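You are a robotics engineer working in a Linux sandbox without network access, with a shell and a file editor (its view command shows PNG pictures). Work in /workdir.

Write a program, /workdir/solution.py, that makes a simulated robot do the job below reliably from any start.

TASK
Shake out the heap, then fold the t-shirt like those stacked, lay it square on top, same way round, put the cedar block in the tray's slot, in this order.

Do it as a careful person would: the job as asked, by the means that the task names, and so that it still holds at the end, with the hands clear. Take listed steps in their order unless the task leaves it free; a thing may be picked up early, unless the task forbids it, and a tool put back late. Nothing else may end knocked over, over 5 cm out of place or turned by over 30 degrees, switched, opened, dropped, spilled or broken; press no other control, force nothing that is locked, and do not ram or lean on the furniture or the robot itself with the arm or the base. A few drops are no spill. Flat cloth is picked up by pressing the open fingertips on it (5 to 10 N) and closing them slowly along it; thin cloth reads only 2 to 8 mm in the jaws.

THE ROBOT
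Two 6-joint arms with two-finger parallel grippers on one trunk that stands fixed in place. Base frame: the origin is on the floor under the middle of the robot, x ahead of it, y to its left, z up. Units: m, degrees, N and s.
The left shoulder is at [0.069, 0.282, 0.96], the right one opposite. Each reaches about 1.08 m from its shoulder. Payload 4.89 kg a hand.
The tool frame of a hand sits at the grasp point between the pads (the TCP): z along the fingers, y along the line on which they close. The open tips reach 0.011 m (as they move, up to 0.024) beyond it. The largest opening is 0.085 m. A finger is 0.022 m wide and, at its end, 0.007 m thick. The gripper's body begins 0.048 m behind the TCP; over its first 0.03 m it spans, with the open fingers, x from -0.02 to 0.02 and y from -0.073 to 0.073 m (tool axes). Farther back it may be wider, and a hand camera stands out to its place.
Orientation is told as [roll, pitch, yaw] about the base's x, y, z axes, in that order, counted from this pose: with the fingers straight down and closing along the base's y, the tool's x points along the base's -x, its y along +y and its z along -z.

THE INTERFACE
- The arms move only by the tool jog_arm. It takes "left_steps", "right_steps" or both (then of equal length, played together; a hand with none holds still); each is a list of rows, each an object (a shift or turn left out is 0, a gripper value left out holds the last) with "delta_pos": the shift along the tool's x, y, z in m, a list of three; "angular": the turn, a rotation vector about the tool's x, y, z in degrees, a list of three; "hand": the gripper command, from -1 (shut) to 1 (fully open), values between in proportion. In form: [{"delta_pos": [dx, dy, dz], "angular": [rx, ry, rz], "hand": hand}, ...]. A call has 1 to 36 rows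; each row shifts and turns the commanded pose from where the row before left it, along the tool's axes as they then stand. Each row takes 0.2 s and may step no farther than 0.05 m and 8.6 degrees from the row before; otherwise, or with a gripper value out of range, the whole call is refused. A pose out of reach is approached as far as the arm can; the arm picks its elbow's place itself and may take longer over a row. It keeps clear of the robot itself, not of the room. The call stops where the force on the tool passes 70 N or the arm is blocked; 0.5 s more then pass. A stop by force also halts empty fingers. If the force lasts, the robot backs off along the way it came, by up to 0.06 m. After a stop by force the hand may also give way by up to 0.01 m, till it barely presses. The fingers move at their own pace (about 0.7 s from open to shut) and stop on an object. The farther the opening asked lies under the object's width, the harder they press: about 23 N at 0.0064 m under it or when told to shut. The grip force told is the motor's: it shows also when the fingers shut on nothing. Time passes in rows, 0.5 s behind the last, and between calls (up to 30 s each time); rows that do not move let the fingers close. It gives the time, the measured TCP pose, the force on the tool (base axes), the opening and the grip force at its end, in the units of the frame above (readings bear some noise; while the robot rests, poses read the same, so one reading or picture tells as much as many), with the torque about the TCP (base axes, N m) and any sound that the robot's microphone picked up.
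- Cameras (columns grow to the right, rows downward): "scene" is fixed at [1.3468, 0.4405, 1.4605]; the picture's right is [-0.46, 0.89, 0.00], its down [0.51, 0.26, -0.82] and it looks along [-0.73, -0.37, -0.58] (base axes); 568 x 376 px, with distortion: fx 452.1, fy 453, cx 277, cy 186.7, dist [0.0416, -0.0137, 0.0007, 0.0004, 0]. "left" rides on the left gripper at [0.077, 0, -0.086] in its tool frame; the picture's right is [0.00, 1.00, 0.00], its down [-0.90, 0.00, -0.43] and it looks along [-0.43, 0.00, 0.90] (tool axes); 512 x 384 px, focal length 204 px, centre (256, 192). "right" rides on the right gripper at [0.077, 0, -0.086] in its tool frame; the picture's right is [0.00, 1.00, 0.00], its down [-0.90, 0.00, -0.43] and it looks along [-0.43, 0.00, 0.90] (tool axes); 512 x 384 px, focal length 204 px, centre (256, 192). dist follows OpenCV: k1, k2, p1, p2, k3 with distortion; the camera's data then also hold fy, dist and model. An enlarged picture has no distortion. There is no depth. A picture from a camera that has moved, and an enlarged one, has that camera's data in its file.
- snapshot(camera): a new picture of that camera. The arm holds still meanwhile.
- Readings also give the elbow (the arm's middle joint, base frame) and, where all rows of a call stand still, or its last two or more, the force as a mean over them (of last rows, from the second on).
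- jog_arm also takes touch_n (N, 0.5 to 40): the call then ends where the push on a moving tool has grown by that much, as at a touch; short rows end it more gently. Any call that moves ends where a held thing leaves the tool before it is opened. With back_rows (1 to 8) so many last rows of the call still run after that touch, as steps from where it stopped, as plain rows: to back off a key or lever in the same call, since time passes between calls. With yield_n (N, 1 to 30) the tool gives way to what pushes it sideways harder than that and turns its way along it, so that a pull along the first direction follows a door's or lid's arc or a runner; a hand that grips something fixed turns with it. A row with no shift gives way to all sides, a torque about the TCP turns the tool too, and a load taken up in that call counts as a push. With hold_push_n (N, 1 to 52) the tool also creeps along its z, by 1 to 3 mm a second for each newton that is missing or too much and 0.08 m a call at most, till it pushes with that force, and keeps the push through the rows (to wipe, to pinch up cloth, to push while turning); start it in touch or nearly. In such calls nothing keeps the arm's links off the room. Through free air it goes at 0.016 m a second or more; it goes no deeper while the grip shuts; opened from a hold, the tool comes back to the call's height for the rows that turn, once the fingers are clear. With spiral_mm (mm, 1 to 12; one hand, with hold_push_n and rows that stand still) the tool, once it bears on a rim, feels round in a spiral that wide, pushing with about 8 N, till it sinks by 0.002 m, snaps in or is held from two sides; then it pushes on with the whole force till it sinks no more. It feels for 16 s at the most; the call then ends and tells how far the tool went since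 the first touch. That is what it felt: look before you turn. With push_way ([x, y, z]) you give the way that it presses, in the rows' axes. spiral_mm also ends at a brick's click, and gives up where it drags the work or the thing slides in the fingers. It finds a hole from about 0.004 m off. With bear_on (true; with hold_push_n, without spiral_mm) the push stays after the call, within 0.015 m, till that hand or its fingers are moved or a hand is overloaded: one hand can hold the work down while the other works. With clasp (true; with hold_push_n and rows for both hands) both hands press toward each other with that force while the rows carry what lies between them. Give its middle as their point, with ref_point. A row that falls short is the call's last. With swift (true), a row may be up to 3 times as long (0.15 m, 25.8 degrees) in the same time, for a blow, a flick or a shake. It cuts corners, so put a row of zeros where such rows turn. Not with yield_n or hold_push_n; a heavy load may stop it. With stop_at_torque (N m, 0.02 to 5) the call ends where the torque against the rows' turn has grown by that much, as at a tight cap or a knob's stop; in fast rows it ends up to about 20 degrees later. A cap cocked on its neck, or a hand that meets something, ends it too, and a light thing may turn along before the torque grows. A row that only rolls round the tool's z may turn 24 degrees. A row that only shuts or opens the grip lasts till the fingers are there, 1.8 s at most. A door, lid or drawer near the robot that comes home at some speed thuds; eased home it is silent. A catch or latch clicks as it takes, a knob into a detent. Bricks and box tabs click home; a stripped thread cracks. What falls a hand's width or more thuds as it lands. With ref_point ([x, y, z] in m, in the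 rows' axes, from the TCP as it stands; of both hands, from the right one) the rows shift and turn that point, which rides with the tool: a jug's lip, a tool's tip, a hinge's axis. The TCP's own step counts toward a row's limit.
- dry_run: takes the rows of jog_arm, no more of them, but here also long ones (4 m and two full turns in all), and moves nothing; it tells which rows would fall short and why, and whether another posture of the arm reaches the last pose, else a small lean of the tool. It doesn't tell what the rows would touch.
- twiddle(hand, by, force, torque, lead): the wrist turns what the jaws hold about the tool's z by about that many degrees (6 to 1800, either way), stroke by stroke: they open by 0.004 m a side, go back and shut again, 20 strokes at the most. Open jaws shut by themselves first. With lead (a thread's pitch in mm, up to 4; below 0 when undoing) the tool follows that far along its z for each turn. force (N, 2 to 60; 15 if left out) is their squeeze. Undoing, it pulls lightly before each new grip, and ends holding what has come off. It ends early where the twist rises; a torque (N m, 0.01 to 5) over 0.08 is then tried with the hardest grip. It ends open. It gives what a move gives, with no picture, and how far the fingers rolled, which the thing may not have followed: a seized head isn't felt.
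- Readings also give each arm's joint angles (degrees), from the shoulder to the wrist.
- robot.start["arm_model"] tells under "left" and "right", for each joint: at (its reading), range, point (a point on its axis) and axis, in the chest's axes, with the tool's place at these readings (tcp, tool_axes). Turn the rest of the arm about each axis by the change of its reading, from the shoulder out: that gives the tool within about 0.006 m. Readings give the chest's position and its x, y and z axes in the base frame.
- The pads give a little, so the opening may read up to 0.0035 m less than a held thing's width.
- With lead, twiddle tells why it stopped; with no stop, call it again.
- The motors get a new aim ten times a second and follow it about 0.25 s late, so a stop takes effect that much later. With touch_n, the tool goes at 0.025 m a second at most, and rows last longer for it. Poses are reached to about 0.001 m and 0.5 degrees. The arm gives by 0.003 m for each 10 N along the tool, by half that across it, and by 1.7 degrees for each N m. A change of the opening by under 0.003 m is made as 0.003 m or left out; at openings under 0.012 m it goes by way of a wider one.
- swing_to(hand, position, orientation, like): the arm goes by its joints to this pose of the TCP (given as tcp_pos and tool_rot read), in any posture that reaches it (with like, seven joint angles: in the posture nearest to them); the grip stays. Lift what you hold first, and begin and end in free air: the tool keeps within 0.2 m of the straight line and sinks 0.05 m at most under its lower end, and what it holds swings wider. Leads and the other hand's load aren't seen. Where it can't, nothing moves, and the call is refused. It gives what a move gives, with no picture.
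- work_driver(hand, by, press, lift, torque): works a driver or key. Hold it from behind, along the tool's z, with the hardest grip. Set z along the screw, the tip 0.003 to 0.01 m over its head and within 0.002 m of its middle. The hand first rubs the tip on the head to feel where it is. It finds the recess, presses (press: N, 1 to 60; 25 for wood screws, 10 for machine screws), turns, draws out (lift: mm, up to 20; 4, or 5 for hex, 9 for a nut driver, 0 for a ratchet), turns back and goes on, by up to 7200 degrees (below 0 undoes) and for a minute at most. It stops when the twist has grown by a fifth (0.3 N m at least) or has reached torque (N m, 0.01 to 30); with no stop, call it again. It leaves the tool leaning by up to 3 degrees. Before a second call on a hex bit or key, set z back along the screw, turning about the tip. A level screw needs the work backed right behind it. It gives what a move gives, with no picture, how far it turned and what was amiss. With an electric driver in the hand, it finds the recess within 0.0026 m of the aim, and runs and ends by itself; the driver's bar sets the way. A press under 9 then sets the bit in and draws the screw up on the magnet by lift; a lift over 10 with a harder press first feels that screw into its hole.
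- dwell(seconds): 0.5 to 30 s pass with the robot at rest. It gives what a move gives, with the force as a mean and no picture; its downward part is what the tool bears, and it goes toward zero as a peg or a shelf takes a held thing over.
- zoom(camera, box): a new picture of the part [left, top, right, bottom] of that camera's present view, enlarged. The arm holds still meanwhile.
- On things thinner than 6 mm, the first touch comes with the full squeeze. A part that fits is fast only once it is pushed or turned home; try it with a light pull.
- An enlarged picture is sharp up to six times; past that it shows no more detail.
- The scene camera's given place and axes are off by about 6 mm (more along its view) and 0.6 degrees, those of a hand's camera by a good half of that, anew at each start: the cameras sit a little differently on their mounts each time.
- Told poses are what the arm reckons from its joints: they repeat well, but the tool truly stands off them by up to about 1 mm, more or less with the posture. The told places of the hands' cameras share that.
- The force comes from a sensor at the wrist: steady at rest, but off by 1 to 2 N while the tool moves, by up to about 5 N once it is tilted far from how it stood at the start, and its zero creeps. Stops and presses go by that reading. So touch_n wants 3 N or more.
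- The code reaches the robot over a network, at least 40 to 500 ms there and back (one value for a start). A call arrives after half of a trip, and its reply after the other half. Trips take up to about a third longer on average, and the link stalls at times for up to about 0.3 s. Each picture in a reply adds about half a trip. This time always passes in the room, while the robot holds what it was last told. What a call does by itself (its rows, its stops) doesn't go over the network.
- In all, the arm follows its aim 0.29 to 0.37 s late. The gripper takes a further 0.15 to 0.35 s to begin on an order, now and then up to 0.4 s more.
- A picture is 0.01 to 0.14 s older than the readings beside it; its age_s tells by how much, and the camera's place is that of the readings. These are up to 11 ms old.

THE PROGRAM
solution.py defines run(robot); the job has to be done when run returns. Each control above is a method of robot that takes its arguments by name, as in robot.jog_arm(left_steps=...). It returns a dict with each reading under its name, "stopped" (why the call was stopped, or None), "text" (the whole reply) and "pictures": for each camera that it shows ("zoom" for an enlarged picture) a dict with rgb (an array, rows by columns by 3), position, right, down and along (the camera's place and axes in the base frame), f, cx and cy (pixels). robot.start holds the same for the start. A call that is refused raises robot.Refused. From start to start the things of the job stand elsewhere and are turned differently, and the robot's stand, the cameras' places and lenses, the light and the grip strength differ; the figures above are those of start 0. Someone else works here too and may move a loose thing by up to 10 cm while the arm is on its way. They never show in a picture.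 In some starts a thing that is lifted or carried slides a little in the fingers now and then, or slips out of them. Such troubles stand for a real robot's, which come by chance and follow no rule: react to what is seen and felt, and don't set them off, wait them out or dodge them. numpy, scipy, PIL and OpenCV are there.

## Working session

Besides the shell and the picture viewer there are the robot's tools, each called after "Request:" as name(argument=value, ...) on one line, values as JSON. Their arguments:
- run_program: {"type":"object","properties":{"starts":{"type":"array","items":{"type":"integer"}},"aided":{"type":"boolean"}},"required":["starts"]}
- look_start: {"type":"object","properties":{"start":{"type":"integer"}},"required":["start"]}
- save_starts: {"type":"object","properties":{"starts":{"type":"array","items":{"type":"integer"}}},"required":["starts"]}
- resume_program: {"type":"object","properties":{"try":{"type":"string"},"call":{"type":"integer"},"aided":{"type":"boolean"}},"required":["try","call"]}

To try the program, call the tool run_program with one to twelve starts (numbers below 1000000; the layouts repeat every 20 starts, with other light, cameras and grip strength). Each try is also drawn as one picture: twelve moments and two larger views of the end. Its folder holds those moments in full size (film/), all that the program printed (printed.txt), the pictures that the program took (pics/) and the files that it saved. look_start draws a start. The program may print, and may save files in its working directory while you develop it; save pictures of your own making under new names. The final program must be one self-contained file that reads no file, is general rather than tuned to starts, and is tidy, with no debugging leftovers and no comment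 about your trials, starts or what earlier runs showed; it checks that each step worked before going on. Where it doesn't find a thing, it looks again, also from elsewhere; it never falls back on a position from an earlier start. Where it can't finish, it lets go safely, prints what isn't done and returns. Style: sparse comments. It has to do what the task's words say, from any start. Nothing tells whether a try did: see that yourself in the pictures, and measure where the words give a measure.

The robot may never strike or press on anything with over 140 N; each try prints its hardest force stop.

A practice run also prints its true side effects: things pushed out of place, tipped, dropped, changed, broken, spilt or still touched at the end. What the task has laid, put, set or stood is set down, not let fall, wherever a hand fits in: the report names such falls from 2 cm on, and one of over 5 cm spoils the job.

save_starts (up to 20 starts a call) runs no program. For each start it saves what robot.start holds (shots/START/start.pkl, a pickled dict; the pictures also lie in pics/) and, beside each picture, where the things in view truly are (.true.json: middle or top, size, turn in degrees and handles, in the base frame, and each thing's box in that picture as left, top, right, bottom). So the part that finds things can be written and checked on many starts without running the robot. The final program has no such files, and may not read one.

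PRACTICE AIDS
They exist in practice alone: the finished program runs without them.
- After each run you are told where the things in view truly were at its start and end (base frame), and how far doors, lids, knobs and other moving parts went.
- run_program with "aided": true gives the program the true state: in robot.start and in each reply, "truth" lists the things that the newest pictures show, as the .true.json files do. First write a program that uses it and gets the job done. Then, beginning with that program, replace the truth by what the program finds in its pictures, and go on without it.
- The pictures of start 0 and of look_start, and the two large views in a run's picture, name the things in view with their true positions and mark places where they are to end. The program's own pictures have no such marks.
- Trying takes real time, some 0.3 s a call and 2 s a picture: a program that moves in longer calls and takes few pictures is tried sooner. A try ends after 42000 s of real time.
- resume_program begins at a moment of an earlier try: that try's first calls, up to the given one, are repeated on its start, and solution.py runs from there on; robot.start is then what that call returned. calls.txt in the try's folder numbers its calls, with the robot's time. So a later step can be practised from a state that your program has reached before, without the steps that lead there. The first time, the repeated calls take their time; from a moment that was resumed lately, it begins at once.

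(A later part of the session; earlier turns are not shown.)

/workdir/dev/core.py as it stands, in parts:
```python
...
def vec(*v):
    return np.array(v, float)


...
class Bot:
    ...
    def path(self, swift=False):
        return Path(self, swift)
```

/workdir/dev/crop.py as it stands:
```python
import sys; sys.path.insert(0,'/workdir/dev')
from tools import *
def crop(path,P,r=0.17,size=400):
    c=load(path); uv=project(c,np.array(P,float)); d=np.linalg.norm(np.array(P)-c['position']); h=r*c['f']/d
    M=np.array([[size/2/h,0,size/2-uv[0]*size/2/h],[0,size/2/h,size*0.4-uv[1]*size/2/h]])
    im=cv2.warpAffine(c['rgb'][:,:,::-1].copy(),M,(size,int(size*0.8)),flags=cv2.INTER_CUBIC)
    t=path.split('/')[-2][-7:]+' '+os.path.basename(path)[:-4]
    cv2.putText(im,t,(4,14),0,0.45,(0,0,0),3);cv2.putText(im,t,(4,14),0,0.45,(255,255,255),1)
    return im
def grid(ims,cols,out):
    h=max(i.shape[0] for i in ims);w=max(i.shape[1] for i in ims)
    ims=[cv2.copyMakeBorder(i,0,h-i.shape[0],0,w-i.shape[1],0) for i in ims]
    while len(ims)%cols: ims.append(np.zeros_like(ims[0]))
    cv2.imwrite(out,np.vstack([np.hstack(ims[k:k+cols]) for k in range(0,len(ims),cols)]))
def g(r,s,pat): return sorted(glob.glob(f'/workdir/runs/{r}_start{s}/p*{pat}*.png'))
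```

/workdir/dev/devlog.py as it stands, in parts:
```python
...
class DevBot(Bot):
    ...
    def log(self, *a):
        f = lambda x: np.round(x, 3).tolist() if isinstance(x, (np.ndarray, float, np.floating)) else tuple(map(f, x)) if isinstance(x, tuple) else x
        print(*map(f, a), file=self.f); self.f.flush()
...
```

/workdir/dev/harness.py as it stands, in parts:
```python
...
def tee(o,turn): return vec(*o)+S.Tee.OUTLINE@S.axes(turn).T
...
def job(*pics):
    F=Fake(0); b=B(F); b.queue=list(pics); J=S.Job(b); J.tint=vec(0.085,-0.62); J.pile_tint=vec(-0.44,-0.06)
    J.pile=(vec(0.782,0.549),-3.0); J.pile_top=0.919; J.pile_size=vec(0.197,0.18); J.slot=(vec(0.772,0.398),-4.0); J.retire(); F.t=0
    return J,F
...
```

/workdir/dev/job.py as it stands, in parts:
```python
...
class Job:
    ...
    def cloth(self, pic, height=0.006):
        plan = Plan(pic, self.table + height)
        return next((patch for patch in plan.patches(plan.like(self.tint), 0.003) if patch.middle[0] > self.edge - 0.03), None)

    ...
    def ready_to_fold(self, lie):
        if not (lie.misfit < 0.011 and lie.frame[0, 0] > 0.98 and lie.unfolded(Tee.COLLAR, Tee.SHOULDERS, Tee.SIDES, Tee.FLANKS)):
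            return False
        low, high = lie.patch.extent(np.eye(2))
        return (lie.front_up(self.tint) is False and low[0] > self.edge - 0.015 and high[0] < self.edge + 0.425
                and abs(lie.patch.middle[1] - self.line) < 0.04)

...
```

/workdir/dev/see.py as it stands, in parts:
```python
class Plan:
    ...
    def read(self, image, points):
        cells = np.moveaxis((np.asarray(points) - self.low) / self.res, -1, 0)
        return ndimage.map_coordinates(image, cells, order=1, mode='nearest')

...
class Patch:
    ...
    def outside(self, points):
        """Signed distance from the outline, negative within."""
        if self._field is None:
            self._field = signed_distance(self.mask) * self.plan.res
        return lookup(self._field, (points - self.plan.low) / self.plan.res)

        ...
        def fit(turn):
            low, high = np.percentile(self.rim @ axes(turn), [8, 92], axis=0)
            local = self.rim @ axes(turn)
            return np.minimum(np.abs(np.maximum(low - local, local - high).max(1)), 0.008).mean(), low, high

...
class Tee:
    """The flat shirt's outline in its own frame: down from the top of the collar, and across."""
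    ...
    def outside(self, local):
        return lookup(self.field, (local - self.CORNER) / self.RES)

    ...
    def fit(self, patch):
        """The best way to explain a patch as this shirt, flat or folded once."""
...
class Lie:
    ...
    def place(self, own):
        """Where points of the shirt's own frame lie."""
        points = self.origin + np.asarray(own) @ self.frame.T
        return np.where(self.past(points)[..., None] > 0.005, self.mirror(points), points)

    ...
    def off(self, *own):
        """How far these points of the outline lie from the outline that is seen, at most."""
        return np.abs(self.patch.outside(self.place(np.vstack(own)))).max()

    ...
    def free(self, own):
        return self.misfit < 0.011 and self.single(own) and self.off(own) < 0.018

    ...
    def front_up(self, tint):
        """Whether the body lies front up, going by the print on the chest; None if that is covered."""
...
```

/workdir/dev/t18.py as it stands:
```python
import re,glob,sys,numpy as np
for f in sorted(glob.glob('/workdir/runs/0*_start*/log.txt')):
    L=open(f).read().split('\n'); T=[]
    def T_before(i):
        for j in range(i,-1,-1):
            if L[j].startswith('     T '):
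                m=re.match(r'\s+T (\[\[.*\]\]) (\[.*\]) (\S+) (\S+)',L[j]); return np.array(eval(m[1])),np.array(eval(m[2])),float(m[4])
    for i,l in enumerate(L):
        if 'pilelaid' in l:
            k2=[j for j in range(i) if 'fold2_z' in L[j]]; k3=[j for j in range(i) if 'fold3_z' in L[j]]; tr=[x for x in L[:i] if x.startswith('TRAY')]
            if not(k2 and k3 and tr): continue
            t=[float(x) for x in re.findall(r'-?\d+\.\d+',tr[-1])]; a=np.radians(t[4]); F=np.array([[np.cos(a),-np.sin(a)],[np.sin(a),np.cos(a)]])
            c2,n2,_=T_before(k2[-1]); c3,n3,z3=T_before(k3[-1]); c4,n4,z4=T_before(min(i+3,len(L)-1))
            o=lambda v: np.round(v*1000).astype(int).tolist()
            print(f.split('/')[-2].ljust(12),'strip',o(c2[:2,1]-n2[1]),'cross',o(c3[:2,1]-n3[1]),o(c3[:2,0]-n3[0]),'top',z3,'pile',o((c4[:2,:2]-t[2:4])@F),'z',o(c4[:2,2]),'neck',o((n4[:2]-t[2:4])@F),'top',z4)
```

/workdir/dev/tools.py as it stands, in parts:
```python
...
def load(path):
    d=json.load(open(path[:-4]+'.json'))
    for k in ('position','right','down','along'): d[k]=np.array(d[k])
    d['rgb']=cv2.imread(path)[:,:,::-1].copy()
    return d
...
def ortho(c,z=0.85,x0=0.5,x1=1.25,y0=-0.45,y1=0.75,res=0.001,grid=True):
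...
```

```bash
cd /workdir/dev; cat >> t18.py <<'E'
print()
for f in sorted(glob.glob('/workdir/runs/0*_start*/log.txt')):
    L=open(f).read().split('\n')
    for i,l in enumerate(L):
        if 'pilelaid' in l:
            c=[x for x in L[:i] if x.startswith('#')][-2:]
            out=[]
            for x in c:
                out+= [re.findall(r'g(0\.\d+)',x), [eval(a)[2] for a in re.findall(r'F(\[.*?\])',x)]]
            p=[np.array(eval(a)) for a in re.findall(r'\| . (\[.*?\])',c[0])]
            T=[x for x in L[i:i+5] if x.startswith('     T')]
            print(f.split('/')[-2].ljust(12),out[:3],'span %.3f'%np.linalg.norm(p[0]-p[1]) if len(p)>1 else '', 'z',[q[2] for q in p])
E
python3 t18.py | tail -26; ls /workdir/runs
```

```text
011_start5   strip [61, 28] cross [17, -29] [-1, 20] top 0.899 pile [[76, 56], [68, -89]] z [927, 899] neck [106, 22] top 0.953
011_start6   strip [51, 47] cross [16, -21] [2, 28] top 0.897 pile [[86, 36], [72, -60]] z [926, 927] neck [102, 4] top 0.953
012_start13  strip [-2, -32] cross [22, -31] [-5, 5] top 0.888 pile [[88, 77], [68, -45]] z [921, 935] neck [92, 15] top 0.955
013_start0   strip [-3, -24] cross [35, -28] [13, 7] top 0.896 pile [[74, 82], [79, -64]] z [916, 925] neck [106, -16] top 0.955
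013_start1   strip [19, -34] cross [5, -44] [-1, -3] top 0.893 pile [[91, 65], [71, -75]] z [924, 923] neck [93, -1] top 0.954
013_start19  strip [16, -11] cross [19, -22] [-7, 3] top 0.89 pile [[92, 84], [70, -39]] z [919, 931] neck [93, -7] top 0.956
013_start2   strip [34, 4] cross [39, 17] [24, 44] top 0.907 pile [[62, 20], [22, -10]] z [926, 934] neck [93, -46] top 0.959
013_start3   strip [43, 20] cross [46, -18] [4, 10] top 0.905 pile [[79, 100], [85, -80]] z [869, 926] neck [106, -36] top 0.955

009_start0   [['0.0043', '0.0053'], [-0.8, -2.3], ['0.0043', '0.0053']] span 0.145 z [np.float64(1.122), np.float64(1.121)]
009_start1   [['0.0048', '0.0076'], [-1.5, -0.6], ['0.0048', '0.0076']] span 0.148 z [np.float64(1.124), np.float64(1.125)]
009_start3   [['0.0059', '0.0073'], [-0.8, -0.3], ['0.0059', '0.0073']] span 0.134 z [np.float64(1.123), np.float64(1.124)]
009_start7   [['0.0036', '0.0047'], [-2.9, -3.0], ['0.0036', '0.0047']] span 0.142 z [np.float64(1.124), np.float64(1.124)]
009_start8   [['0.0048', '0.0060'], [0.9, 1.0], ['0.0048', '0.0060']] span 0.147 z [np.float64(1.124), np.float64(1.126)]
010_start7   [['0.0061', '0.0047'], [9.4, 8.7], ['0.0044', '0.0044']] span 0.134 z [np.float64(0.883), np.float64(0.882)]
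010_start8   [['0.0071', '0.0056'], [1.1, 1.3], ['0.0071', '0.0056']] span 0.135 z [np.float64(1.109), np.float64(1.11)]
011_start10  [['0.0065', '0.0068'], [13.0, 6.1], ['0.0051', '0.0032']] span 0.139 z [np.float64(0.882), np.float64(0.881)]
011_start14  [['0.0069', '0.0023'], [7.0, 10.6], ['0.0060', '0.0023']] span 0.147 z [np.float64(0.881), np.float64(0.882)]
011_start5   [['0.0048', '0.0024'], [12.1, 9.1], ['0.0040', '0.0024']] span 0.156 z [np.float64(0.883), np.float64(0.884)]
011_start6   [['0.0068', '0.0042'], [12.3, 8.5], ['0.0049', '0.0027']] span 0.140 z [np.float64(0.882), np.float64(0.882)]
012_start13  [['0.0059', '0.0059'], [11.1, 12.2], ['0.0052', '0.0052']] span 0.146 z [np.float64(0.883), np.float64(0.883)]
013_start0   [['0.0060', '0.0056'], [12.0, 10.5], ['0.0040', '0.0043']] span 0.127 z [np.float64(0.884), np.float64(0.882)]
013_start1   [['0.0056', '0.0064'], [11.4, 10.2], ['0.0040', '0.0048']] span 0.136 z [np.float64(0.882), np.float64(0.882)]
013_start19  [['0.0063', '0.0066'], [10.9, 11.3], ['0.0049', '0.0063']] span 0.132 z [np.float64(0.883), np.float64(0.882)]
013_start2   [['0.0048', '0.0056'], [9.1, 5.0], ['0.0031', '0.0056']] span 0.129 z [np.float64(0.885), np.float64(0.879)]
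013_start3   [['0.0028', '0.0063'], [9.7, 11.6], ['0.0024', '0.0056']] span 0.141 z [np.float64(0.882), np.float64(0.883)]
002_start1
003_start0
004_start0
004_start1
004_start10
004_start11
004_start2
004_start3
004_start4
004_start5
004_start6
004_start7
004_start8
004_start9
005_start0
005_start1
005_start2
005_start3
005_start7
005_start8
006_start0
006_start1
006_start2
007_start0
007_start1
007_start2
008_start0
008_start1
008_start2
008_start3
008_start4
008_start5
009_start0
009_start1
009_start2
009_start3
009_start7
009_start8
010_start0
010_start1
010_start2
010_start3
010_start7
010_start8
011_start10
011_start12
011_start14
011_start4
011_start5
011_start6
012_start13
012_start15
012_start16
012_start17
012_start18
012_start9
013_start0
013_start1
013_start19
013_start2
013_start3
013_start7
```

```bash
cd /workdir/dev; python3 - <<'E'
from crop import *
import re
ims=[]
for r,s,n in (('013',19,'09_195s'),('013',0,'09_192s'),('013',1,'09_187s'),('013',3,'09_234s'),('013',3,'11_334s'),('013',19,'11_273s')):
    im=cv2.imread(f'/workdir/runs/{r}_start{s}/film/{n}.png'); print(im.shape); ims.append(im)
grid(ims,3,'a.png')
E
```

```text
(400, 640, 3)
(400, 640, 3)
(400, 640, 3)
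(400, 640, 3)
(400, 640, 3)
(400, 640, 3)
```

View /workdir/dev/a.png

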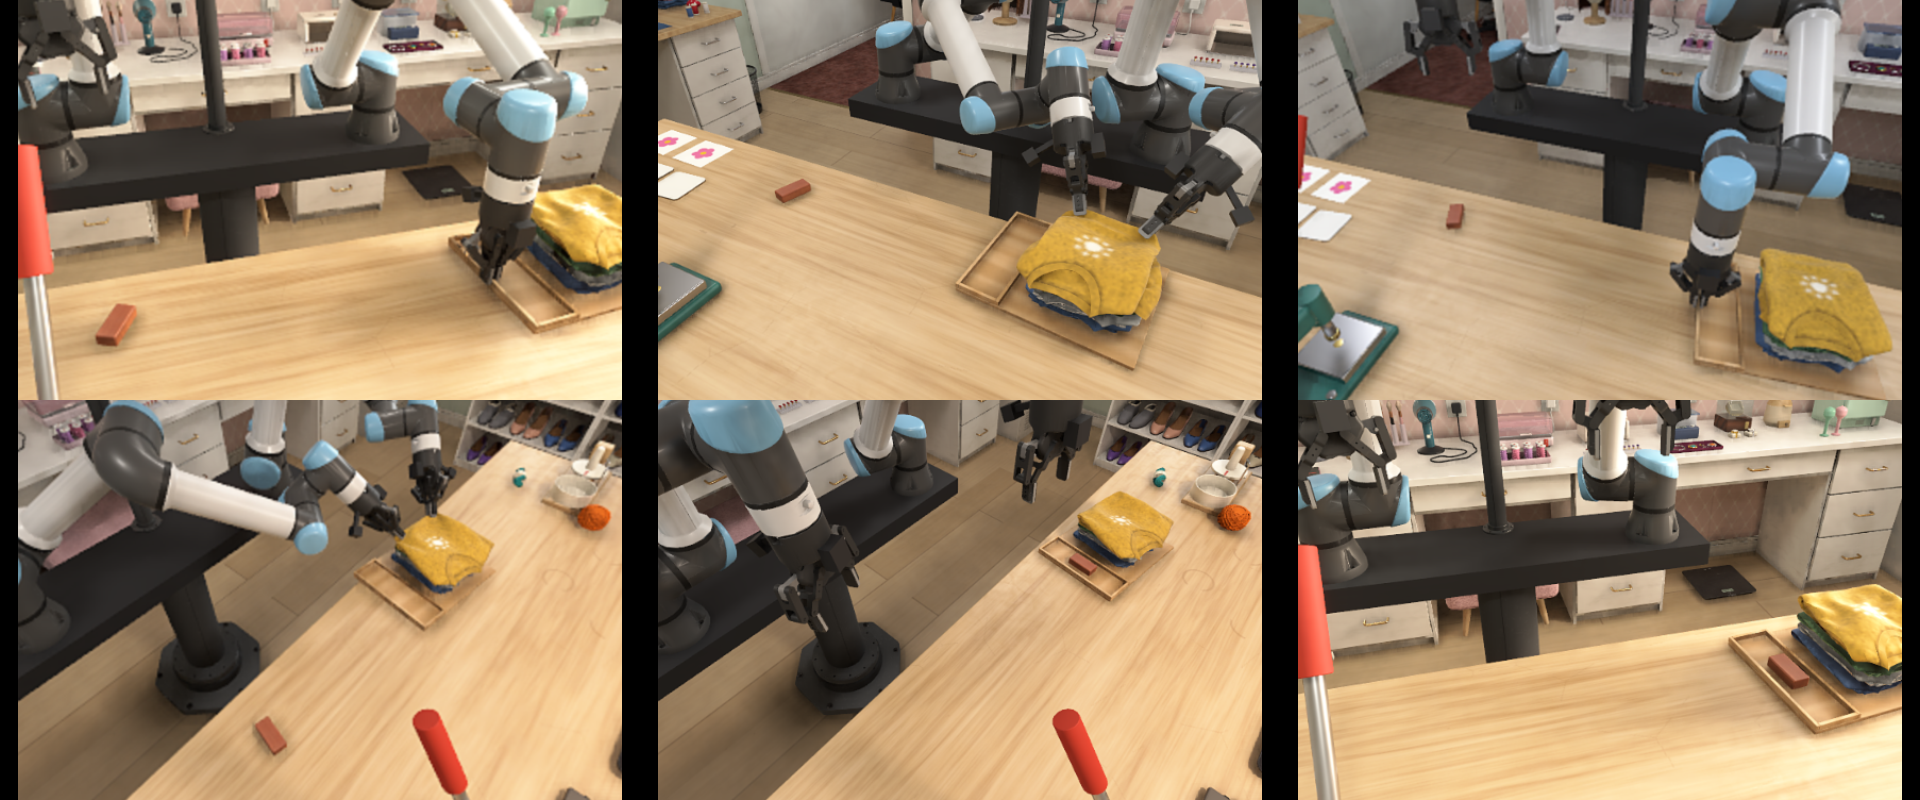

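```bash
cd /workdir/dev; cat v4.py; python3 - <<'E'
from crop import *
fs=sorted(glob.glob('/workdir/runs/013_start7/p*.png'))[29:]
ims=[]
for f in fs:
    if 'state_z' in f or 'look' in f and not any(t in (fs+[''])[fs.index(f)+k] for k in (1,2) if fs.index(f)+k<=len(fs) for t in ('state_z',)):
        im=ortho(load(f),0.857,0.55,1.05,-0.28,0.38,0.0019); t=os.path.basename(f)[:-4]
        cv2.putText(im,t,(34,28),0,0.45,(0,0,0),3);cv2.putText(im,t,(34,28),0,0.45,(255,255,255),1); ims.append(im)
    elif 'hang' in f: ims.append(crop(f,(0.78,0.07,1.05),0.3,330))
grid(ims,5,'a.png')
E
awk '/^TROUBLE/{c=1} c' /workdir/runs/013_start7/log.txt | grep -E "^(STATE|#|TROUBLE)" | sed -E 's/\{[^}]*\}//; s/ real=[0-9]+//; s/F\[[^]]*\]//g' | cut -c1-170 | tail -52
```

```text
from crop import *
import sys
rows=[]
for a in sys.argv[1:]:
    r,s=a.split(':'); ims=[]
    for f in g(r,s,'state_z')[1:9]:
        im=ortho(load(f),0.857,0.56,1.04,-0.24,0.34,0.0024); t=f'{s} '+os.path.basename(f)[:3]
        cv2.putText(im,t,(34,28),0,0.45,(0,0,0),3);cv2.putText(im,t,(34,28),0,0.45,(255,255,255),1); ims.append(im)
    rows+=ims+[np.zeros((10,10,3),np.uint8)]*(8-len(ims))
grid(rows,8,'a.png')
#68 jog_arm n=4 t=125.2   | l [0.719, 0.12, 1.25] [0, -5, -5]  g0.0851 | r [0.599, -0.25, 1.18] [0, -10, 20]  g0.0851
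STATE misfit 4.309 area 0.086 flat False origin [0.607, 0.054] d [1.0, -0.011] front None sh False hem False off [0.003, 0.009, 0.054, 0.088] False
#72 jog_arm n=8 t=128.4   | l [0.631, 0.094, 0.88] [0, 0, -30]  g0.0452 | r [0.55, -0.35, 1.18] [0, 0, 0]  g0.0851
#73 jog_arm n=9 t=132.5   | l [0.632, 0.094, 0.878] [0, 0, -30]  g0.0029
#74 jog_arm n=31 t=140.3   | l [0.78, 0.278, 0.906] [0, -20, -90]  g0.0025 | r [0.55, -0.35, 1.18] [0, 0, 0]  g0.0851
#75 jog_arm n=4 t=142.0   | r [0.724, -0.069, 1.21] [0, -5, 0]  g0.0851
#77 jog_arm n=9 t=144.8   | r [0.838, -0.107, 0.881] [0, -15, 99]  g0.0401
#78 jog_arm n=9 t=149.2   | r [0.838, -0.107, 0.876] [0, -15, 99]  g0.0032
#79 jog_arm n=7 t=152.2   | l [0.775, 0.26, 1.256] [45, -7, -97]  g0.0021 | r [0.774, -0.119, 1.254] [-46, -7, 97]  g0.0029
#81 jog_arm n=8 t=154.7 stopped in row 8 (right hand): the force on the tool changed  | l [0.776, 0.293, 1.256] [45, -7, -97]  g0.0021 | r [0.774, -0.151, 1.255] [-46, -7
#82 jog_arm n=10 t=158.3   | l [0.775, 0.288, 1.256] [45, -7, -97]  g0.0021 | r [0.772, -0.147, 1.255] [-46, -7, 97]  g0.0029
#84 jog_arm n=13 t=161.8   | l [0.642, 0.268, 0.893] [31, -9, -95]  g0.0021 | r [0.643, -0.166, 0.892] [-31, -9, 95]  g0.0029
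#85 jog_arm n=10 t=165.6   | l [0.72, 0.119, 1.25] [0, -5, -5]  g0.0851 | r [0.602, -0.251, 1.18] [0, -10, 20]  g0.0851
STATE misfit 1.929 area 0.073 flat False origin [0.59, 0.262] d [0.388, -0.922] front True sh False hem False off [0.043, 0.001, 0.053, 0.012] False
#89 jog_arm n=9 t=169.0   | l [0.81, 0.231, 0.88] [0, 0, -30]  g0.0448 | r [0.551, -0.35, 1.181] [0, 0, 0]  g0.0851
#90 jog_arm n=9 t=173.3   | l [0.81, 0.231, 0.877] [0, 0, -30]  g0.0032
#91 jog_arm n=32 t=180.4   | l [0.78, 0.281, 0.907] [0, -20, -90]  g0.0032 | r [0.55, -0.35, 1.18] [0, 0, 0]  g0.0851
#92 jog_arm n=4 t=182.1   | r [0.722, -0.068, 1.21] [0, -5, 0]  g0.0851
#94 jog_arm n=8 t=184.7   | r [0.737, -0.111, 0.881] [0, -15, 84]  g0.0405
#95 jog_arm n=9 t=193.8   | r [0.736, -0.112, 0.876] [0, -16, 84]  g0.0025
#96 jog_arm n=7 t=196.9   | l [0.774, 0.262, 1.256] [45, -7, -97]  g0.0032 | r [0.775, -0.118, 1.254] [-45, -7, 97]  g0.0025
#98 jog_arm n=8 t=199.3 stopped in row 8 (right hand): the force on the tool changed  | l [0.774, 0.291, 1.255] [45, -7, -97]  g0.0032 | r [0.775, -0.148, 1.253] [-45, -7
#99 jog_arm n=10 t=202.9   | l [0.773, 0.285, 1.256] [45, -7, -97]  g0.0032 | r [0.775, -0.144, 1.255] [-45, -7, 97]  g0.0025
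#101 jog_arm n=13 t=206.8   | l [0.643, 0.266, 0.892] [31, -9, -95]  g0.0032 | r [0.642, -0.165, 0.893] [-31, -8, 95]  g0.0025
#102 jog_arm n=10 t=210.4   | l [0.721, 0.119, 1.249] [0, -5, -5]  g0.0851 | r [0.601, -0.25, 1.18] [0, -10, 20]  g0.0851
STATE misfit 6.981 area 0.066 flat False origin [0.805, 0.209] d [-0.711, -0.704] front None sh True hem False off [0.003, 0.038, 0.088, 0.025] False
#106 jog_arm n=11 t=214.2   | l [0.687, 0.251, 0.881] [0, -10, -46]  g0.0344 | r [0.832, 0.102, 0.881] [0, 30, 150]  g0.0336
#107 jog_arm n=9 t=216.7   | l [0.677, 0.24, 0.878] [0, -10, -46]  g0.0025 | r [0.823, 0.088, 0.877] [0, 30, 150]  g0.0029
#108 jog_arm n=8 t=219.9   | l [0.773, 0.182, 1.268] [45, -7, -97]  g0.0025 | r [0.776, -0.04, 1.268] [-45, -7, 97]  g0.0029
#110 jog_arm n=4 t=221.7 stopped in row 4 (left hand): the force on the tool changed   | l [0.774, 0.194, 1.268] [45, -7, -97]  g0.0025 | r [0.775, -0.053, 1.268] [-45, -
#111 jog_arm n=10 t=224.4   | l [0.773, 0.19, 1.268] [45, -7, -97]  g0.0025 | r [0.775, -0.048, 1.268] [-45, -7, 97]  g0.0029
#113 jog_arm n=15 t=228.4   | l [0.652, 0.168, 0.893] [30, -9, -95]  g0.0025 | r [0.653, -0.068, 0.892] [-31, -9, 95]  g0.0025
#114 jog_arm n=10 t=231.8   | l [0.72, 0.12, 1.25] [0, -5, -5]  g0.0851 | r [0.601, -0.25, 1.182] [0, -10, 20]  g0.0847
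STATE misfit 11.799 area 0.089 flat False origin [0.816, -0.21] d [0.025, 1.0] front None sh False hem False off [0.098, 0.031, 0.037, 0.071] False
#118 jog_arm n=8 t=235.1   | l [0.682, 0.202, 0.881] [0, 0, -30]  g0.0452 | r [0.55, -0.35, 1.18] [0, 0, 0]  g0.0847
#119 jog_arm n=9 t=239.2   | l [0.683, 0.202, 0.877] [0, 0, -30]  g0.0036
#120 jog_arm n=31 t=246.1   | l [0.78, 0.28, 0.907] [0, -20, -90]  g0.0036 | r [0.55, -0.35, 1.18] [0, 0, 0]  g0.0847
#121 jog_arm n=4 t=247.8   | r [0.725, -0.07, 1.208] [0, -5, 0]  g0.0847
#123 jog_arm n=9 t=250.5   | r [0.803, -0.117, 0.881] [0, -15, 94]  g0.0405
#124 jog_arm n=9 t=273.2   | r [0.802, -0.117, 0.875] [0, -15, 94]  g0.0029
#125 jog_arm n=7 t=275.4   | l [0.774, 0.262, 1.256] [45, -7, -97]  g0.0036 | r [0.773, -0.122, 1.256] [-45, -7, 97]  g0.0029
#127 jog_arm n=8 t=278.0 stopped in row 8 (left hand): the force on the tool changed   | l [0.774, 0.296, 1.256] [45, -7, -97]  g0.0036 | r [0.773, -0.157, 1.256] [-45, -
#128 jog_arm n=10 t=281.7   | l [0.774, 0.291, 1.256] [45, -7, -97]  g0.0036 | r [0.773, -0.153, 1.256] [-45, -7, 97]  g0.0029
#130 jog_arm n=13 t=285.1   | l [0.643, 0.274, 0.893] [31, -9, -95]  g0.0036 | r [0.643, -0.172, 0.892] [-31, -9, 95]  g0.0025
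#131 jog_arm n=10 t=288.7   | l [0.721, 0.119, 1.249] [0, -5, -5]  g0.0847 | r [0.6, -0.25, 1.18] [0, -10, 20]  g0.0851
STATE misfit 5.704 area 0.065 flat False origin [0.788, 0.201] d [-0.669, -0.744] front True sh False hem False off [0.005, 0.029, 0.076, 0.028] False
#135 jog_arm n=9 t=292.2   | l [0.551, 0.35, 1.18] [0, 0, 0]  g0.0847 | r [0.656, -0.17, 0.88] [0, 0, 30]  g0.0452
#136 jog_arm n=9 t=301.0   | r [0.656, -0.169, 0.876] [0, 0, 30]  g0.0065
#137 jog_arm n=32 t=309.0   | l [0.55, 0.35, 1.18] [0, 0, 0]  g0.0847 | r [0.78, -0.18, 0.907] [0, -20, 90]  g0.0032
#138 jog_arm n=3 t=310.5   | l [0.724, 0.169, 1.21] [0, 0, 0]  g0.0847
#140 jog_arm n=8 t=313.1   | l [0.718, 0.237, 0.882] [0, -15, -82]  g0.0395
#141 jog_arm n=9 t=317.1   | l [0.719, 0.237, 0.878] [0, -15, -82]  g0.0036
```

View /workdir/dev/a.png

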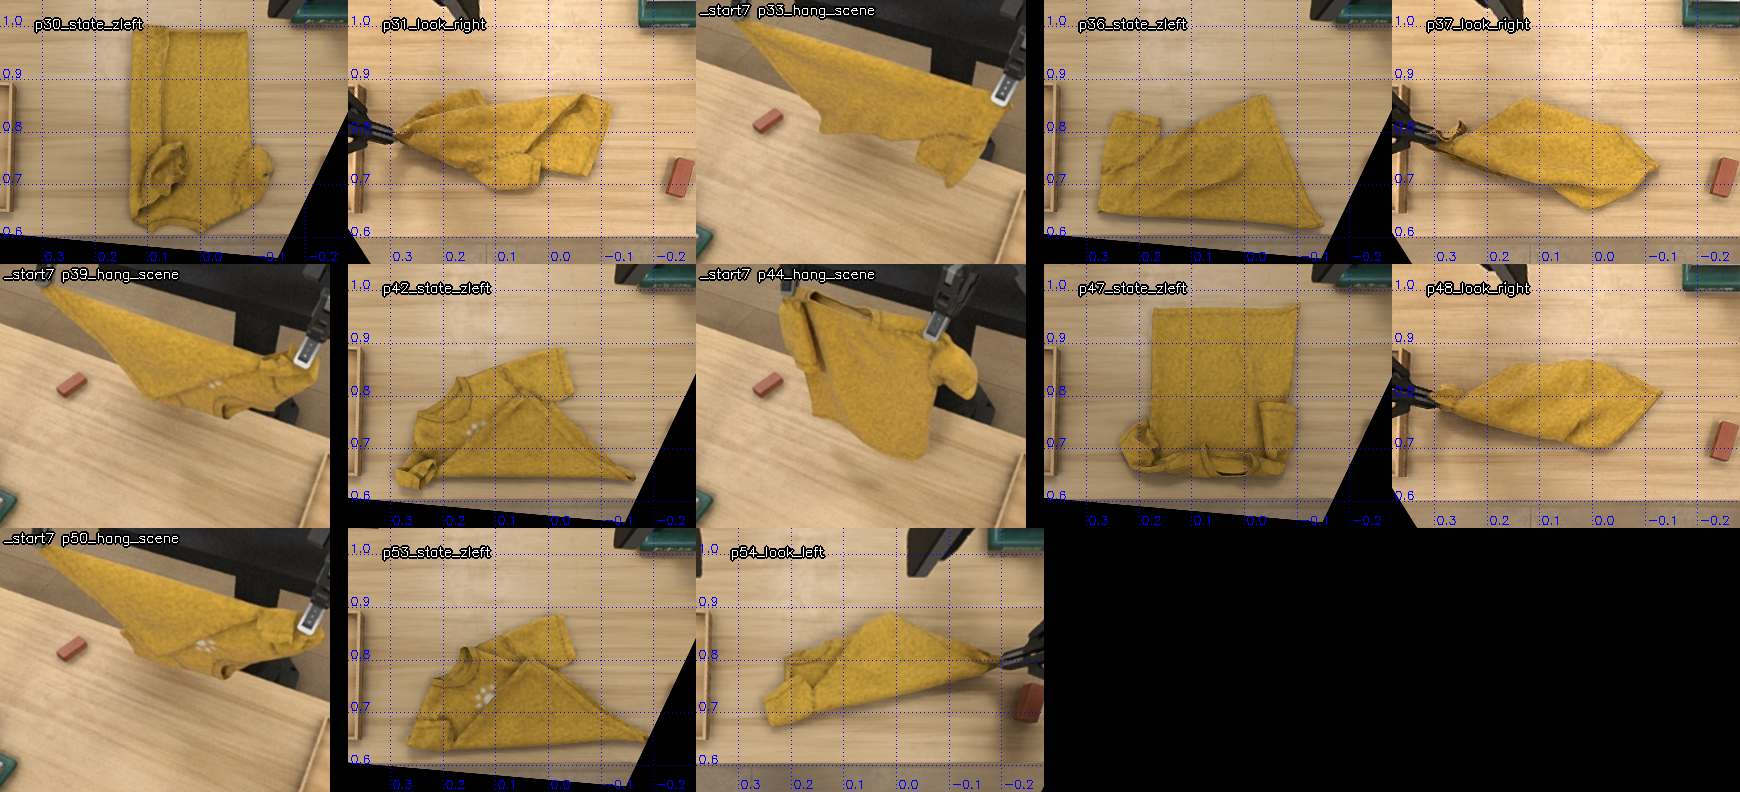

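```bash
cd /workdir/dev; sed -n 1,247p see.py; cat t14.py
```

```text
class Plan:
    """A picture redrawn from above on a level plane; rows run along x, columns along y."""

    def __init__(self, pic, z, low=(0.4, -0.6), high=(1.12, 0.85), res=0.002):
        self.low, self.res, self.eye = vec(*low), res, vec(*pic['position'])
        self.xy = np.stack(np.meshgrid(*(np.arange(a, b, res) for a, b in zip(low, high)), indexing='ij'), -1)
        rays = np.dstack([self.xy, np.full(self.xy.shape[:2], z)]) - self.eye
        depth = np.maximum(rays @ vec(*pic['along']), 1e-3)
        u = pic['cx'] - 0.5 + pic['f'] * (rays @ vec(*pic['right'])) / depth
        v = pic['cy'] - 0.5 + pic['f'] * (rays @ vec(*pic['down'])) / depth
        rgb = pic['rgb'].astype(np.float32)
        logs = np.log(cv2.remap(rgb, u.astype(np.float32), v.astype(np.float32), cv2.INTER_LINEAR,
                                borderMode=cv2.BORDER_REPLICATE) + 4)
        self.pictured = (u > 0) & (v > 0) & (u < rgb.shape[1] - 1) & (v < rgb.shape[0] - 1)
        self.light = logs[..., 1]
        hue = cv2.GaussianBlur(logs[..., ::2] - logs[..., 1:2], (0, 0), 0.8)
        bright = self.pictured & (self.light >= np.median(self.light[self.pictured]))
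        self.tint = hue - np.median(hue[bright], axis=0)
        self.seen = self.pictured & (self.light > np.median(self.light[bright]) - 1.1)

    def read(self, image, points):
        cells = np.moveaxis((np.asarray(points) - self.low) / self.res, -1, 0)
        return ndimage.map_coordinates(image, cells, order=1, mode='nearest')

    def share(self, tint):
        """How much of this tint each cell has: 0 on the bare table, 1 on the thing."""
        return self.tint @ tint / (tint @ tint)

    def like(self, tint):
        share = self.share(tint)
        stray = np.linalg.norm(self.tint - share[..., None] * tint, axis=-1)
        return self.pictured & (share > 0.5) & (stray < 0.1 + 0.3 * share * np.linalg.norm(tint))

    def patches(self, mask, least):
        mask = ndimage.binary_fill_holes(ndimage.binary_opening(mask, iterations=2))
        labels, count = ndimage.label(mask)
        sizes = np.bincount(labels.ravel())[1:] * self.res ** 2
        return [Patch(self, labels == k + 1) for k in np.argsort(-sizes) if sizes[k] >= least]


class Patch:
    """One connected region of a plan."""

    def __init__(self, plan, mask):
        self.plan, self.mask = plan, mask
        self.points = plan.xy[mask]
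        self.area = len(self.points) * plan.res ** 2
        self.middle = self.points.mean(0)
        self.tint = np.median(plan.tint[mask], axis=0)
        rim = max(cv2.findContours(mask.astype(np.uint8), cv2.RETR_EXTERNAL, cv2.CHAIN_APPROX_NONE)[0], key=len)
        self.rim = plan.low + rim[:, 0, ::-1] * plan.res
        self._field = None

    def outside(self, points):
        """Signed distance from the outline, negative within."""
        if self._field is None:
            self._field = signed_distance(self.mask) * self.plan.res
        return lookup(self._field, (points - self.plan.low) / self.plan.res)

    def box(self):
        """Middle, size and turn of the rectangle that fits best; the turn lies within 45 degrees of x."""
        def fit(turn):
            low, high = np.percentile(self.rim @ axes(turn), [8, 92], axis=0)
            local = self.rim @ axes(turn)
            return np.minimum(np.abs(np.maximum(low - local, local - high).max(1)), 0.008).mean(), low, high

        turn = min(np.arange(-45, 45, 0.5), key=lambda t: fit(t)[0])
        _, low, high = fit(turn)
        return axes(turn) @ (low + high) / 2, high - low + self.plan.res, turn

    def extent(self, frame):
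        """Lowest and highest coordinates of the patch in this frame."""
        return np.percentile(self.points @ frame, [0.3, 99.7], axis=0)

    def edge(self, point, out, span=0.04):
        """The outermost point of the patch on the line through this point."""
        line = point + np.arange(-span, span, 0.001)[:, None] * out
        within = np.flatnonzero(self.outside(line) < 0)
        if not len(within):
            raise Trouble('an edge of the cloth is not where it was expected')
        return line[within[-1]]

    def ends(self):
        hull = cv2.convexHull(self.rim.astype(np.float32))[:, 0].astype(float)
        spans = np.linalg.norm(hull[:, None] - hull[None], axis=-1)
        return [hull[k] for k in np.unravel_index(spans.argmax(), spans.shape)]

    def deepest(self):
        return self.points[np.argmin(self.outside(self.points))]

    def inward(self, tip, depth):
        """A point that lies so far inside a tip of the outline."""
        near = self.points[np.linalg.norm(self.points - tip, axis=1) < 0.04]
        return tip + depth * unit(near.mean(0) - tip)


def signed_distance(mask):
    return np.where(mask, 0.5 - ndimage.distance_transform_edt(mask), ndimage.distance_transform_edt(~mask) - 0.5)


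def lookup(field, cells):
    i = np.clip(cells[..., 0] + 0.5, 0, field.shape[0] - 1).astype(int)
    j = np.clip(cells[..., 1] + 0.5, 0, field.shape[1] - 1).astype(int)
    return field[i, j]


def level_height(pics, low, high, heights):
    """The height at which two views of a region agree best."""
    def agreement(z):
        plans = [Plan(p, z, low, high, 0.004) for p in pics]
        seen = plans[0].seen & plans[1].seen
        a, b = ((cv2.GaussianBlur(p.light, (0, 0), 1) - cv2.GaussianBlur(p.light, (0, 0), 4))[seen] for p in plans)
        a, b = np.clip(a, -0.04, 0.04), np.clip(b, -0.04, 0.04)
        return a @ b / (np.linalg.norm(a) * np.linalg.norm(b) + 1e-9)

    return max(heights, key=agreement)


class Tee:
    """The flat shirt's outline in its own frame: down from the top of the collar, and across."""
    LENGTH, HALF = 0.385, 0.141
    SIDE_LINE = np.array([(0.02, 0), (0.015, 0.028), (0, 0.047), (0.041, 0.122), (0.107, 0.227), (0.178, 0.171),
                          (0.162, HALF), (LENGTH, HALF), (LENGTH, 0)])
    OUTLINE = np.vstack([SIDE_LINE, SIDE_LINE[-2:0:-1] * (1, -1)])
    MIDDLE, PRINT = vec(0.19, 0), vec(0.12, 0)
    COLLAR, SHOULDERS, CUFFS, SIDES, FLANKS, HEM = (np.array([(u, v), (u, -v)]) for u, v in (
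        (0.004, 0.047), (0.035, 0.11), (0.107, 0.227), (0.27, HALF), (0.34, HALF), (LENGTH, HALF)))
    CORNER, RES = vec(-0.2, -0.4), 0.002

    def __init__(self):
        mask = np.zeros((400, 400), np.uint8)
        cv2.fillPoly(mask, [np.round((self.OUTLINE - self.CORNER)[:, ::-1] / self.RES * 16).astype(np.int32)], 1, shift=4)
        self.field = signed_distance(mask > 0) * self.RES + self.RES / 2
        legs = zip(self.OUTLINE, np.roll(self.OUTLINE, -1, 0))
        self.rim = np.vstack([np.linspace(a, b, 1 + int(np.linalg.norm(b - a) / 0.03), endpoint=False) for a, b in legs])
        self.weight = np.where(np.abs(self.rim[:, 1]) > self.HALF + 0.005, 0.3, 1.0)

    def outside(self, local):
        return lookup(self.field, (local - self.CORNER) / self.RES)

    def misfit(self, patch, rim, guesses):
        """guesses: rows of middle x, y, turn, and a fold line as its normal's angle and its offset from the patch's middle."""
        x, y, turn, angle, offset = (guesses[:, k, None] for k in range(5))
        c, s = np.cos(turn), np.sin(turn)
        normal = np.stack([np.cos(angle), np.sin(angle)], -1)

        def beyond(p):
            return ((p - patch.middle) * normal).sum(-1) - offset

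        def local(p):
            dx, dy = p[..., 0] - x, p[..., 1] - y
            return np.stack([c * dx + s * dy, c * dy - s * dx], -1) + self.MIDDLE

        past = beyond(rim[None])
        mirrored = rim - 2 * (past[..., None] - 0.005) * normal
        seen = np.maximum(np.minimum(self.outside(local(rim[None])), self.outside(local(mirrored))), past)
        u, v = (self.rim - self.MIDDLE).T
        own = np.stack([x + c * u - s * v, y + s * u + c * v], -1)
        past = beyond(own)
        own = own - (np.maximum(past, 0) + np.maximum(past - 0.01, 0))[..., None] * normal
        return (np.minimum(np.abs(seen), 0.025).mean(1)
                + np.clip(patch.outside(own), 0, 0.025) @ self.weight / self.weight.sum())

    def fit(self, patch):
        """The best way to explain a patch as this shirt, flat or folded once."""
        rng = np.random.default_rng(0)
        coarse, fine = (patch.rim[np.linspace(0, len(patch.rim) - 1, n).astype(int)] for n in (40, 120))
        hull = cv2.approxPolyDP(cv2.convexHull(patch.rim.astype(np.float32)), 0.012, True)[:, 0]
        folds = [(0.0, 1.0)]
        for a, b in zip(hull, np.roll(hull, -1, 0)):
            if np.linalg.norm(b - a) > 0.16:
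                normal = unit([b[1] - a[1], a[0] - b[0]])
                normal *= np.sign((a - patch.middle) @ normal)
                folds.append((math.atan2(normal[1], normal[0]), (a - patch.middle) @ normal))
        steps = np.arange(-0.12, 0.121, 0.02)
        grid = np.stack(np.meshgrid(steps, steps, np.radians(np.arange(0, 360, 10))), -1).reshape(-1, 3) + at(patch.middle, 0)
        results = []
        for fold in folds:
            guesses = np.hstack([grid, np.tile(fold, (len(grid), 1))])
            costs = self.misfit(patch, coarse, guesses)
            for _ in range(3):
                best, spread = guesses[costs.argmin()], vec(0.012, 0.012, 0.08, 0.04, 0.008)
                costs[np.cos(guesses[:, 2] - best[2]) > 0.9] = 1
                for _ in range(10):
                    tries = best + spread * rng.standard_normal((80, 5))
                    best = tries[np.argsort(self.misfit(patch, fine, tries))[:8]].mean(0)
                    spread = spread * 0.72
                results.append(Lie(self, patch, best, self.misfit(patch, fine, best[None])[0], fold[1] == 1))
        flat = [lie for lie in results if lie.flat and lie.misfit < 0.011 and lie.off(self.HEM, self.SHOULDERS, self.SIDES) < 0.016]
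        return min(flat or [lie for lie in results if not lie.flat] or results, key=lambda lie: lie.misfit)


class Lie:
    """How the shirt lies: its frame on the table and the one fold that it may have."""

    def __init__(self, tee, patch, guess, misfit, flat):
        self.tee, self.patch, self.misfit, self.flat = tee, patch, misfit, flat
        self.frame = axes(math.degrees(guess[2]))
        self.origin = guess[:2] - self.frame @ tee.MIDDLE
        self.normal = vec(math.cos(guess[3]), math.sin(guess[3]))
        self.offset = guess[4] + patch.middle @ self.normal

    def past(self, points):
        return points @ self.normal - self.offset

    def mirror(self, points):
        return points - 2 * (self.past(points)[..., None] - 0.005) * self.normal

    def place(self, own):
        """Where points of the shirt's own frame lie."""
        points = self.origin + np.asarray(own) @ self.frame.T
        return np.where(self.past(points)[..., None] > 0.005, self.mirror(points), points)

    def own(self, points):
        return (points - self.origin) @ self.frame

    def off(self, *own):
        """How far these points of the outline lie from the outline that is seen, at most."""
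        return np.abs(self.patch.outside(self.place(np.vstack(own)))).max()

    def single(self, own):
        """Whether these points have no other part of the shirt over or under them."""
        points = self.place(own)
        twin = np.maximum(self.tee.outside(self.own(points)), self.tee.outside(self.own(self.mirror(points))))
        return ((twin > 0.012) & (self.past(points) < -0.015)).all()

    def free(self, own):
        return self.misfit < 0.011 and self.single(own) and self.off(own) < 0.018

    def unfolded(self, *own):
        """Whether these points of the outline show where they would on a flat shirt."""
        points = self.origin + np.vstack(own) @ self.frame.T
        return self.past(points).max() < 0.005 and np.abs(self.patch.outside(points)).max() < 0.014

    def front_up(self, tint):
        """Whether the body lies front up, going by the print on the chest; None if that is covered."""
        steps = np.arange(-0.028, 0.03, 0.004)
        points = self.place(self.tee.PRINT + np.array(list(itertools.product(steps, steps))))
        points = points[self.past(points) < -0.012]
        shows = (self.patch.plan.read(self.patch.plan.share(tint), points) < 0.45).sum() > 0.2 * len(points)
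        if self.past(self.origin + self.frame @ self.tee.PRINT) > 0:
            return not shows
        return bool(shows) if shows or self.single(self.tee.PRINT[None]) else None


from harness import *
import re
def mk(s,n):
    d=f'/workdir/runs/010_start{s}/'
    line=[l for l in open(d+'log.txt') if l.startswith('survey')][0]
    nums=[float(x) for x in re.findall(r'-?\d+\.\d+',line)]
    pic=load(glob.glob(d+f'p{n:02d}_*.png')[0]); J,F=job(pic); J.table,J.edge,J.tint=nums[0],nums[1],vec(*nums[2:4])
    J.pile_size=vec(*nums[10:12]); J.pile_top=nums[9]
    tr=[l for l in open(d+'log.txt') if l.startswith('TRAY')]
    if tr:
        t=[float(x) for x in re.findall(r'-?\d+\.\d+',tr[-1])]; J.pile=(vec(*t[2:4]),t[4]); J.slot=(vec(*t[5:7]),t[7])
    return J
for s,n in ((7,31),(8,32)):
    J=mk(s,n); print(s,J.stack_fault())
for s,n in ((7,22),(8,22),(2,30)):
    J=mk(s,n); p=J.look(); t=p.lengthwise()
    J.check_shape(p,t,vec(0.38,J.pile_size[1]),'side')
for s,n in ((7,25),(8,25),(2,33)):
    J=mk(s,n); J.check_shape(J.look(0.015),0.,J.pile_size,'cross')
J=mk(0,10); p=J.cloth(J.bot.queue[0]); print(p.middle,p.area,p.extent(np.eye(2)))
for s in (0,1,2,3,7,8):
    J=mk(s,5); p=J.look(); print(s,[(e.round(3),J.grip_point(p,e).round(3),p.inward(e,0.02).round(3)) for e in p.ends()])
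```

```bash
cd /workdir/dev; cat harness.py | head -70; cat > t19.py <<'E'
from harness import *
import re,pickle
from multiprocessing import Pool
items=[]
for d in sorted(glob.glob('/workdir/runs/0*_start*/')):
    if not os.path.exists(d+'log.txt'): continue
    sv=[l for l in open(d+'log.txt') if l.startswith('survey')]
    if not sv: continue
    nums=[float(x) for x in re.findall(r'-?\d+\.\d+',sv[0])]
    fs=sorted(glob.glob(d+'p*.png'),key=lambda f:int(os.path.basename(f).split('_')[0][1:]))
    for i,f in enumerate(fs):
        if 'state_z' in f and 'look_left' in fs[i-1]: items.append((fs[i-1],nums))
def one(it):
    f,nums=it; pic=load(f); J,F=job(pic); J.table,J.edge,J.tint=nums[0],nums[1],vec(*nums[2:4])
    p=J.cloth(pic); tr=json.load(open(f[:-4]+'.json')).get('truth')
    if p is None or not tr: return None
    lie=J.tee.fit(p); c=np.array(tr['own_corners'])[:2,:2]; h=lie.place(Tee.HEM)
    err=min(np.linalg.norm(h-c,axis=1).max(),np.linalg.norm(h[::-1]-c,axis=1).max())
    return dict(f=f.split('/')[-2]+'/'+os.path.basename(f)[:4],mis=lie.misfit,hem=bool(lie.free(Tee.HEM)),sh=bool(lie.free(Tee.SHOULDERS)),err=err,span=np.linalg.norm(c[0]-c[1]),onrim=np.abs(p.outside(c)).max(),area=p.area,ready=J.ready_to_fold(lie),front=lie.front_up(J.tint),low=lie.off(Tee.HEM,Tee.FLANKS,Tee.SIDES))
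if __name__=='__main__':
    R=[r for r in Pool(os.cpu_count()).map(one,items) if r]
    pickle.dump(R,open(sys.argv[1],'wb'))
    print(len(R),'states; hem free',sum(r['hem'] for r in R),'ready',sum(r['ready'] for r in R),'sh',sum(r['sh'] and not r['hem'] for r in R))
    for r in R:
        if r['area']>0.03 and (r['hem'] and r['err']>0.035 or not r['hem'] and r['span']>0.24 and r['onrim']<0.02):
            print({k:(round(float(v),3) if isinstance(v,(float,np.floating)) else v) for k,v in r.items()})
E
nproc; time python3 t19.py old.pkl
```

```text
import os; os.makedirs('/tmp/fk',exist_ok=True); os.chdir('/tmp/fk')
from fake import *
S=loadsol(); vec=S.vec
np.set_printoptions(precision=3,suppress=True,linewidth=170)
base=load('/workdir/runs/005_start7/p15_flat_left.png')
def synth(polys,z=0.856,printat=None):
    c=dict(base); im=np.zeros_like(base['rgb']); im[:]=(205,170,130)
    for P in polys: cv2.fillPoly(im,[np.round((project(c,np.c_[P,np.full(len(P),z)])-0.5)*16).astype(np.int32)],(190,145,58),cv2.LINE_AA,4)
    if printat is not None: cv2.circle(im,tuple(int(v) for v in project(c,np.r_[printat,z])),10,(220,220,220),-1)
    c['rgb']=im; return c
def tee(o,turn): return vec(*o)+S.Tee.OUTLINE@S.axes(turn).T
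def rect(x0,x1,y0,y1): return np.array([(x0,y0),(x1,y0),(x1,y1),(x0,y1)])
class B(S.Bot):
    queue=[]
    def picture(s,cam): return s.queue[0]
    def log(s,*a): print(*a)
    def snap(s,*a): pass
    def zoom(s,*a): pass
def job(*pics):
    F=Fake(0); b=B(F); b.queue=list(pics); J=S.Job(b); J.tint=vec(0.085,-0.62); J.pile_tint=vec(-0.44,-0.06)
    J.pile=(vec(0.782,0.549),-3.0); J.pile_top=0.919; J.pile_size=vec(0.197,0.18); J.slot=(vec(0.772,0.398),-4.0); J.retire(); F.t=0
    return J,F
def real(s,p): return load(glob.glob(f'/workdir/runs/005_start{s}/{p}*left.png')[0])

_p=S.postures
def post(routes,yaws,least_lean=0):
    r=_p(routes,yaws,least_lean)
    print('   postures',{h:(np.round(routes[h][0][:2],2).tolist(),'want',round(yaws[h]),'yaw',round(S.heading(R[:,1])-90),'lean',round(np.degrees(np.arcsin(-R[2,0])))) for h,R in r.items()})
    return r
S.postures=post

_pinch=S.Job.pinch
def pinch(self,*a,**k):
    _pinch(self,*a,**k)
    if len(self.bot.queue)>1: self.bot.queue.pop(0)
S.Job.pinch=pinch
2multiprocessing.pool.RemoteTraceback: 
"""
Traceback (most recent call last):
  File "/workdir/dev/t19.py", line 17, in one
    lie=J.tee.fit(p); c=np.array(tr['own_corners'])[:2,:2]; h=lie.place(Tee.HEM)
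                                                                        ^^^
NameError: name 'Tee' is not defined. Did you mean: 'tee'?
"""

The above exception was the direct cause of the following exception:

Traceback (most recent call last):
  File "/workdir/dev/t19.py", line 21, in <module>
    R=[r for r in Pool(os.cpu_count()).map(one,items) if r]
                  ~~~~~~~~~~~~~~~~~~~~~~~~^^^^^^^^^^^
NameError: name 'Tee' is not defined

real	0m1.865s
user	0m2.:00s
sys	0m0.275s
```

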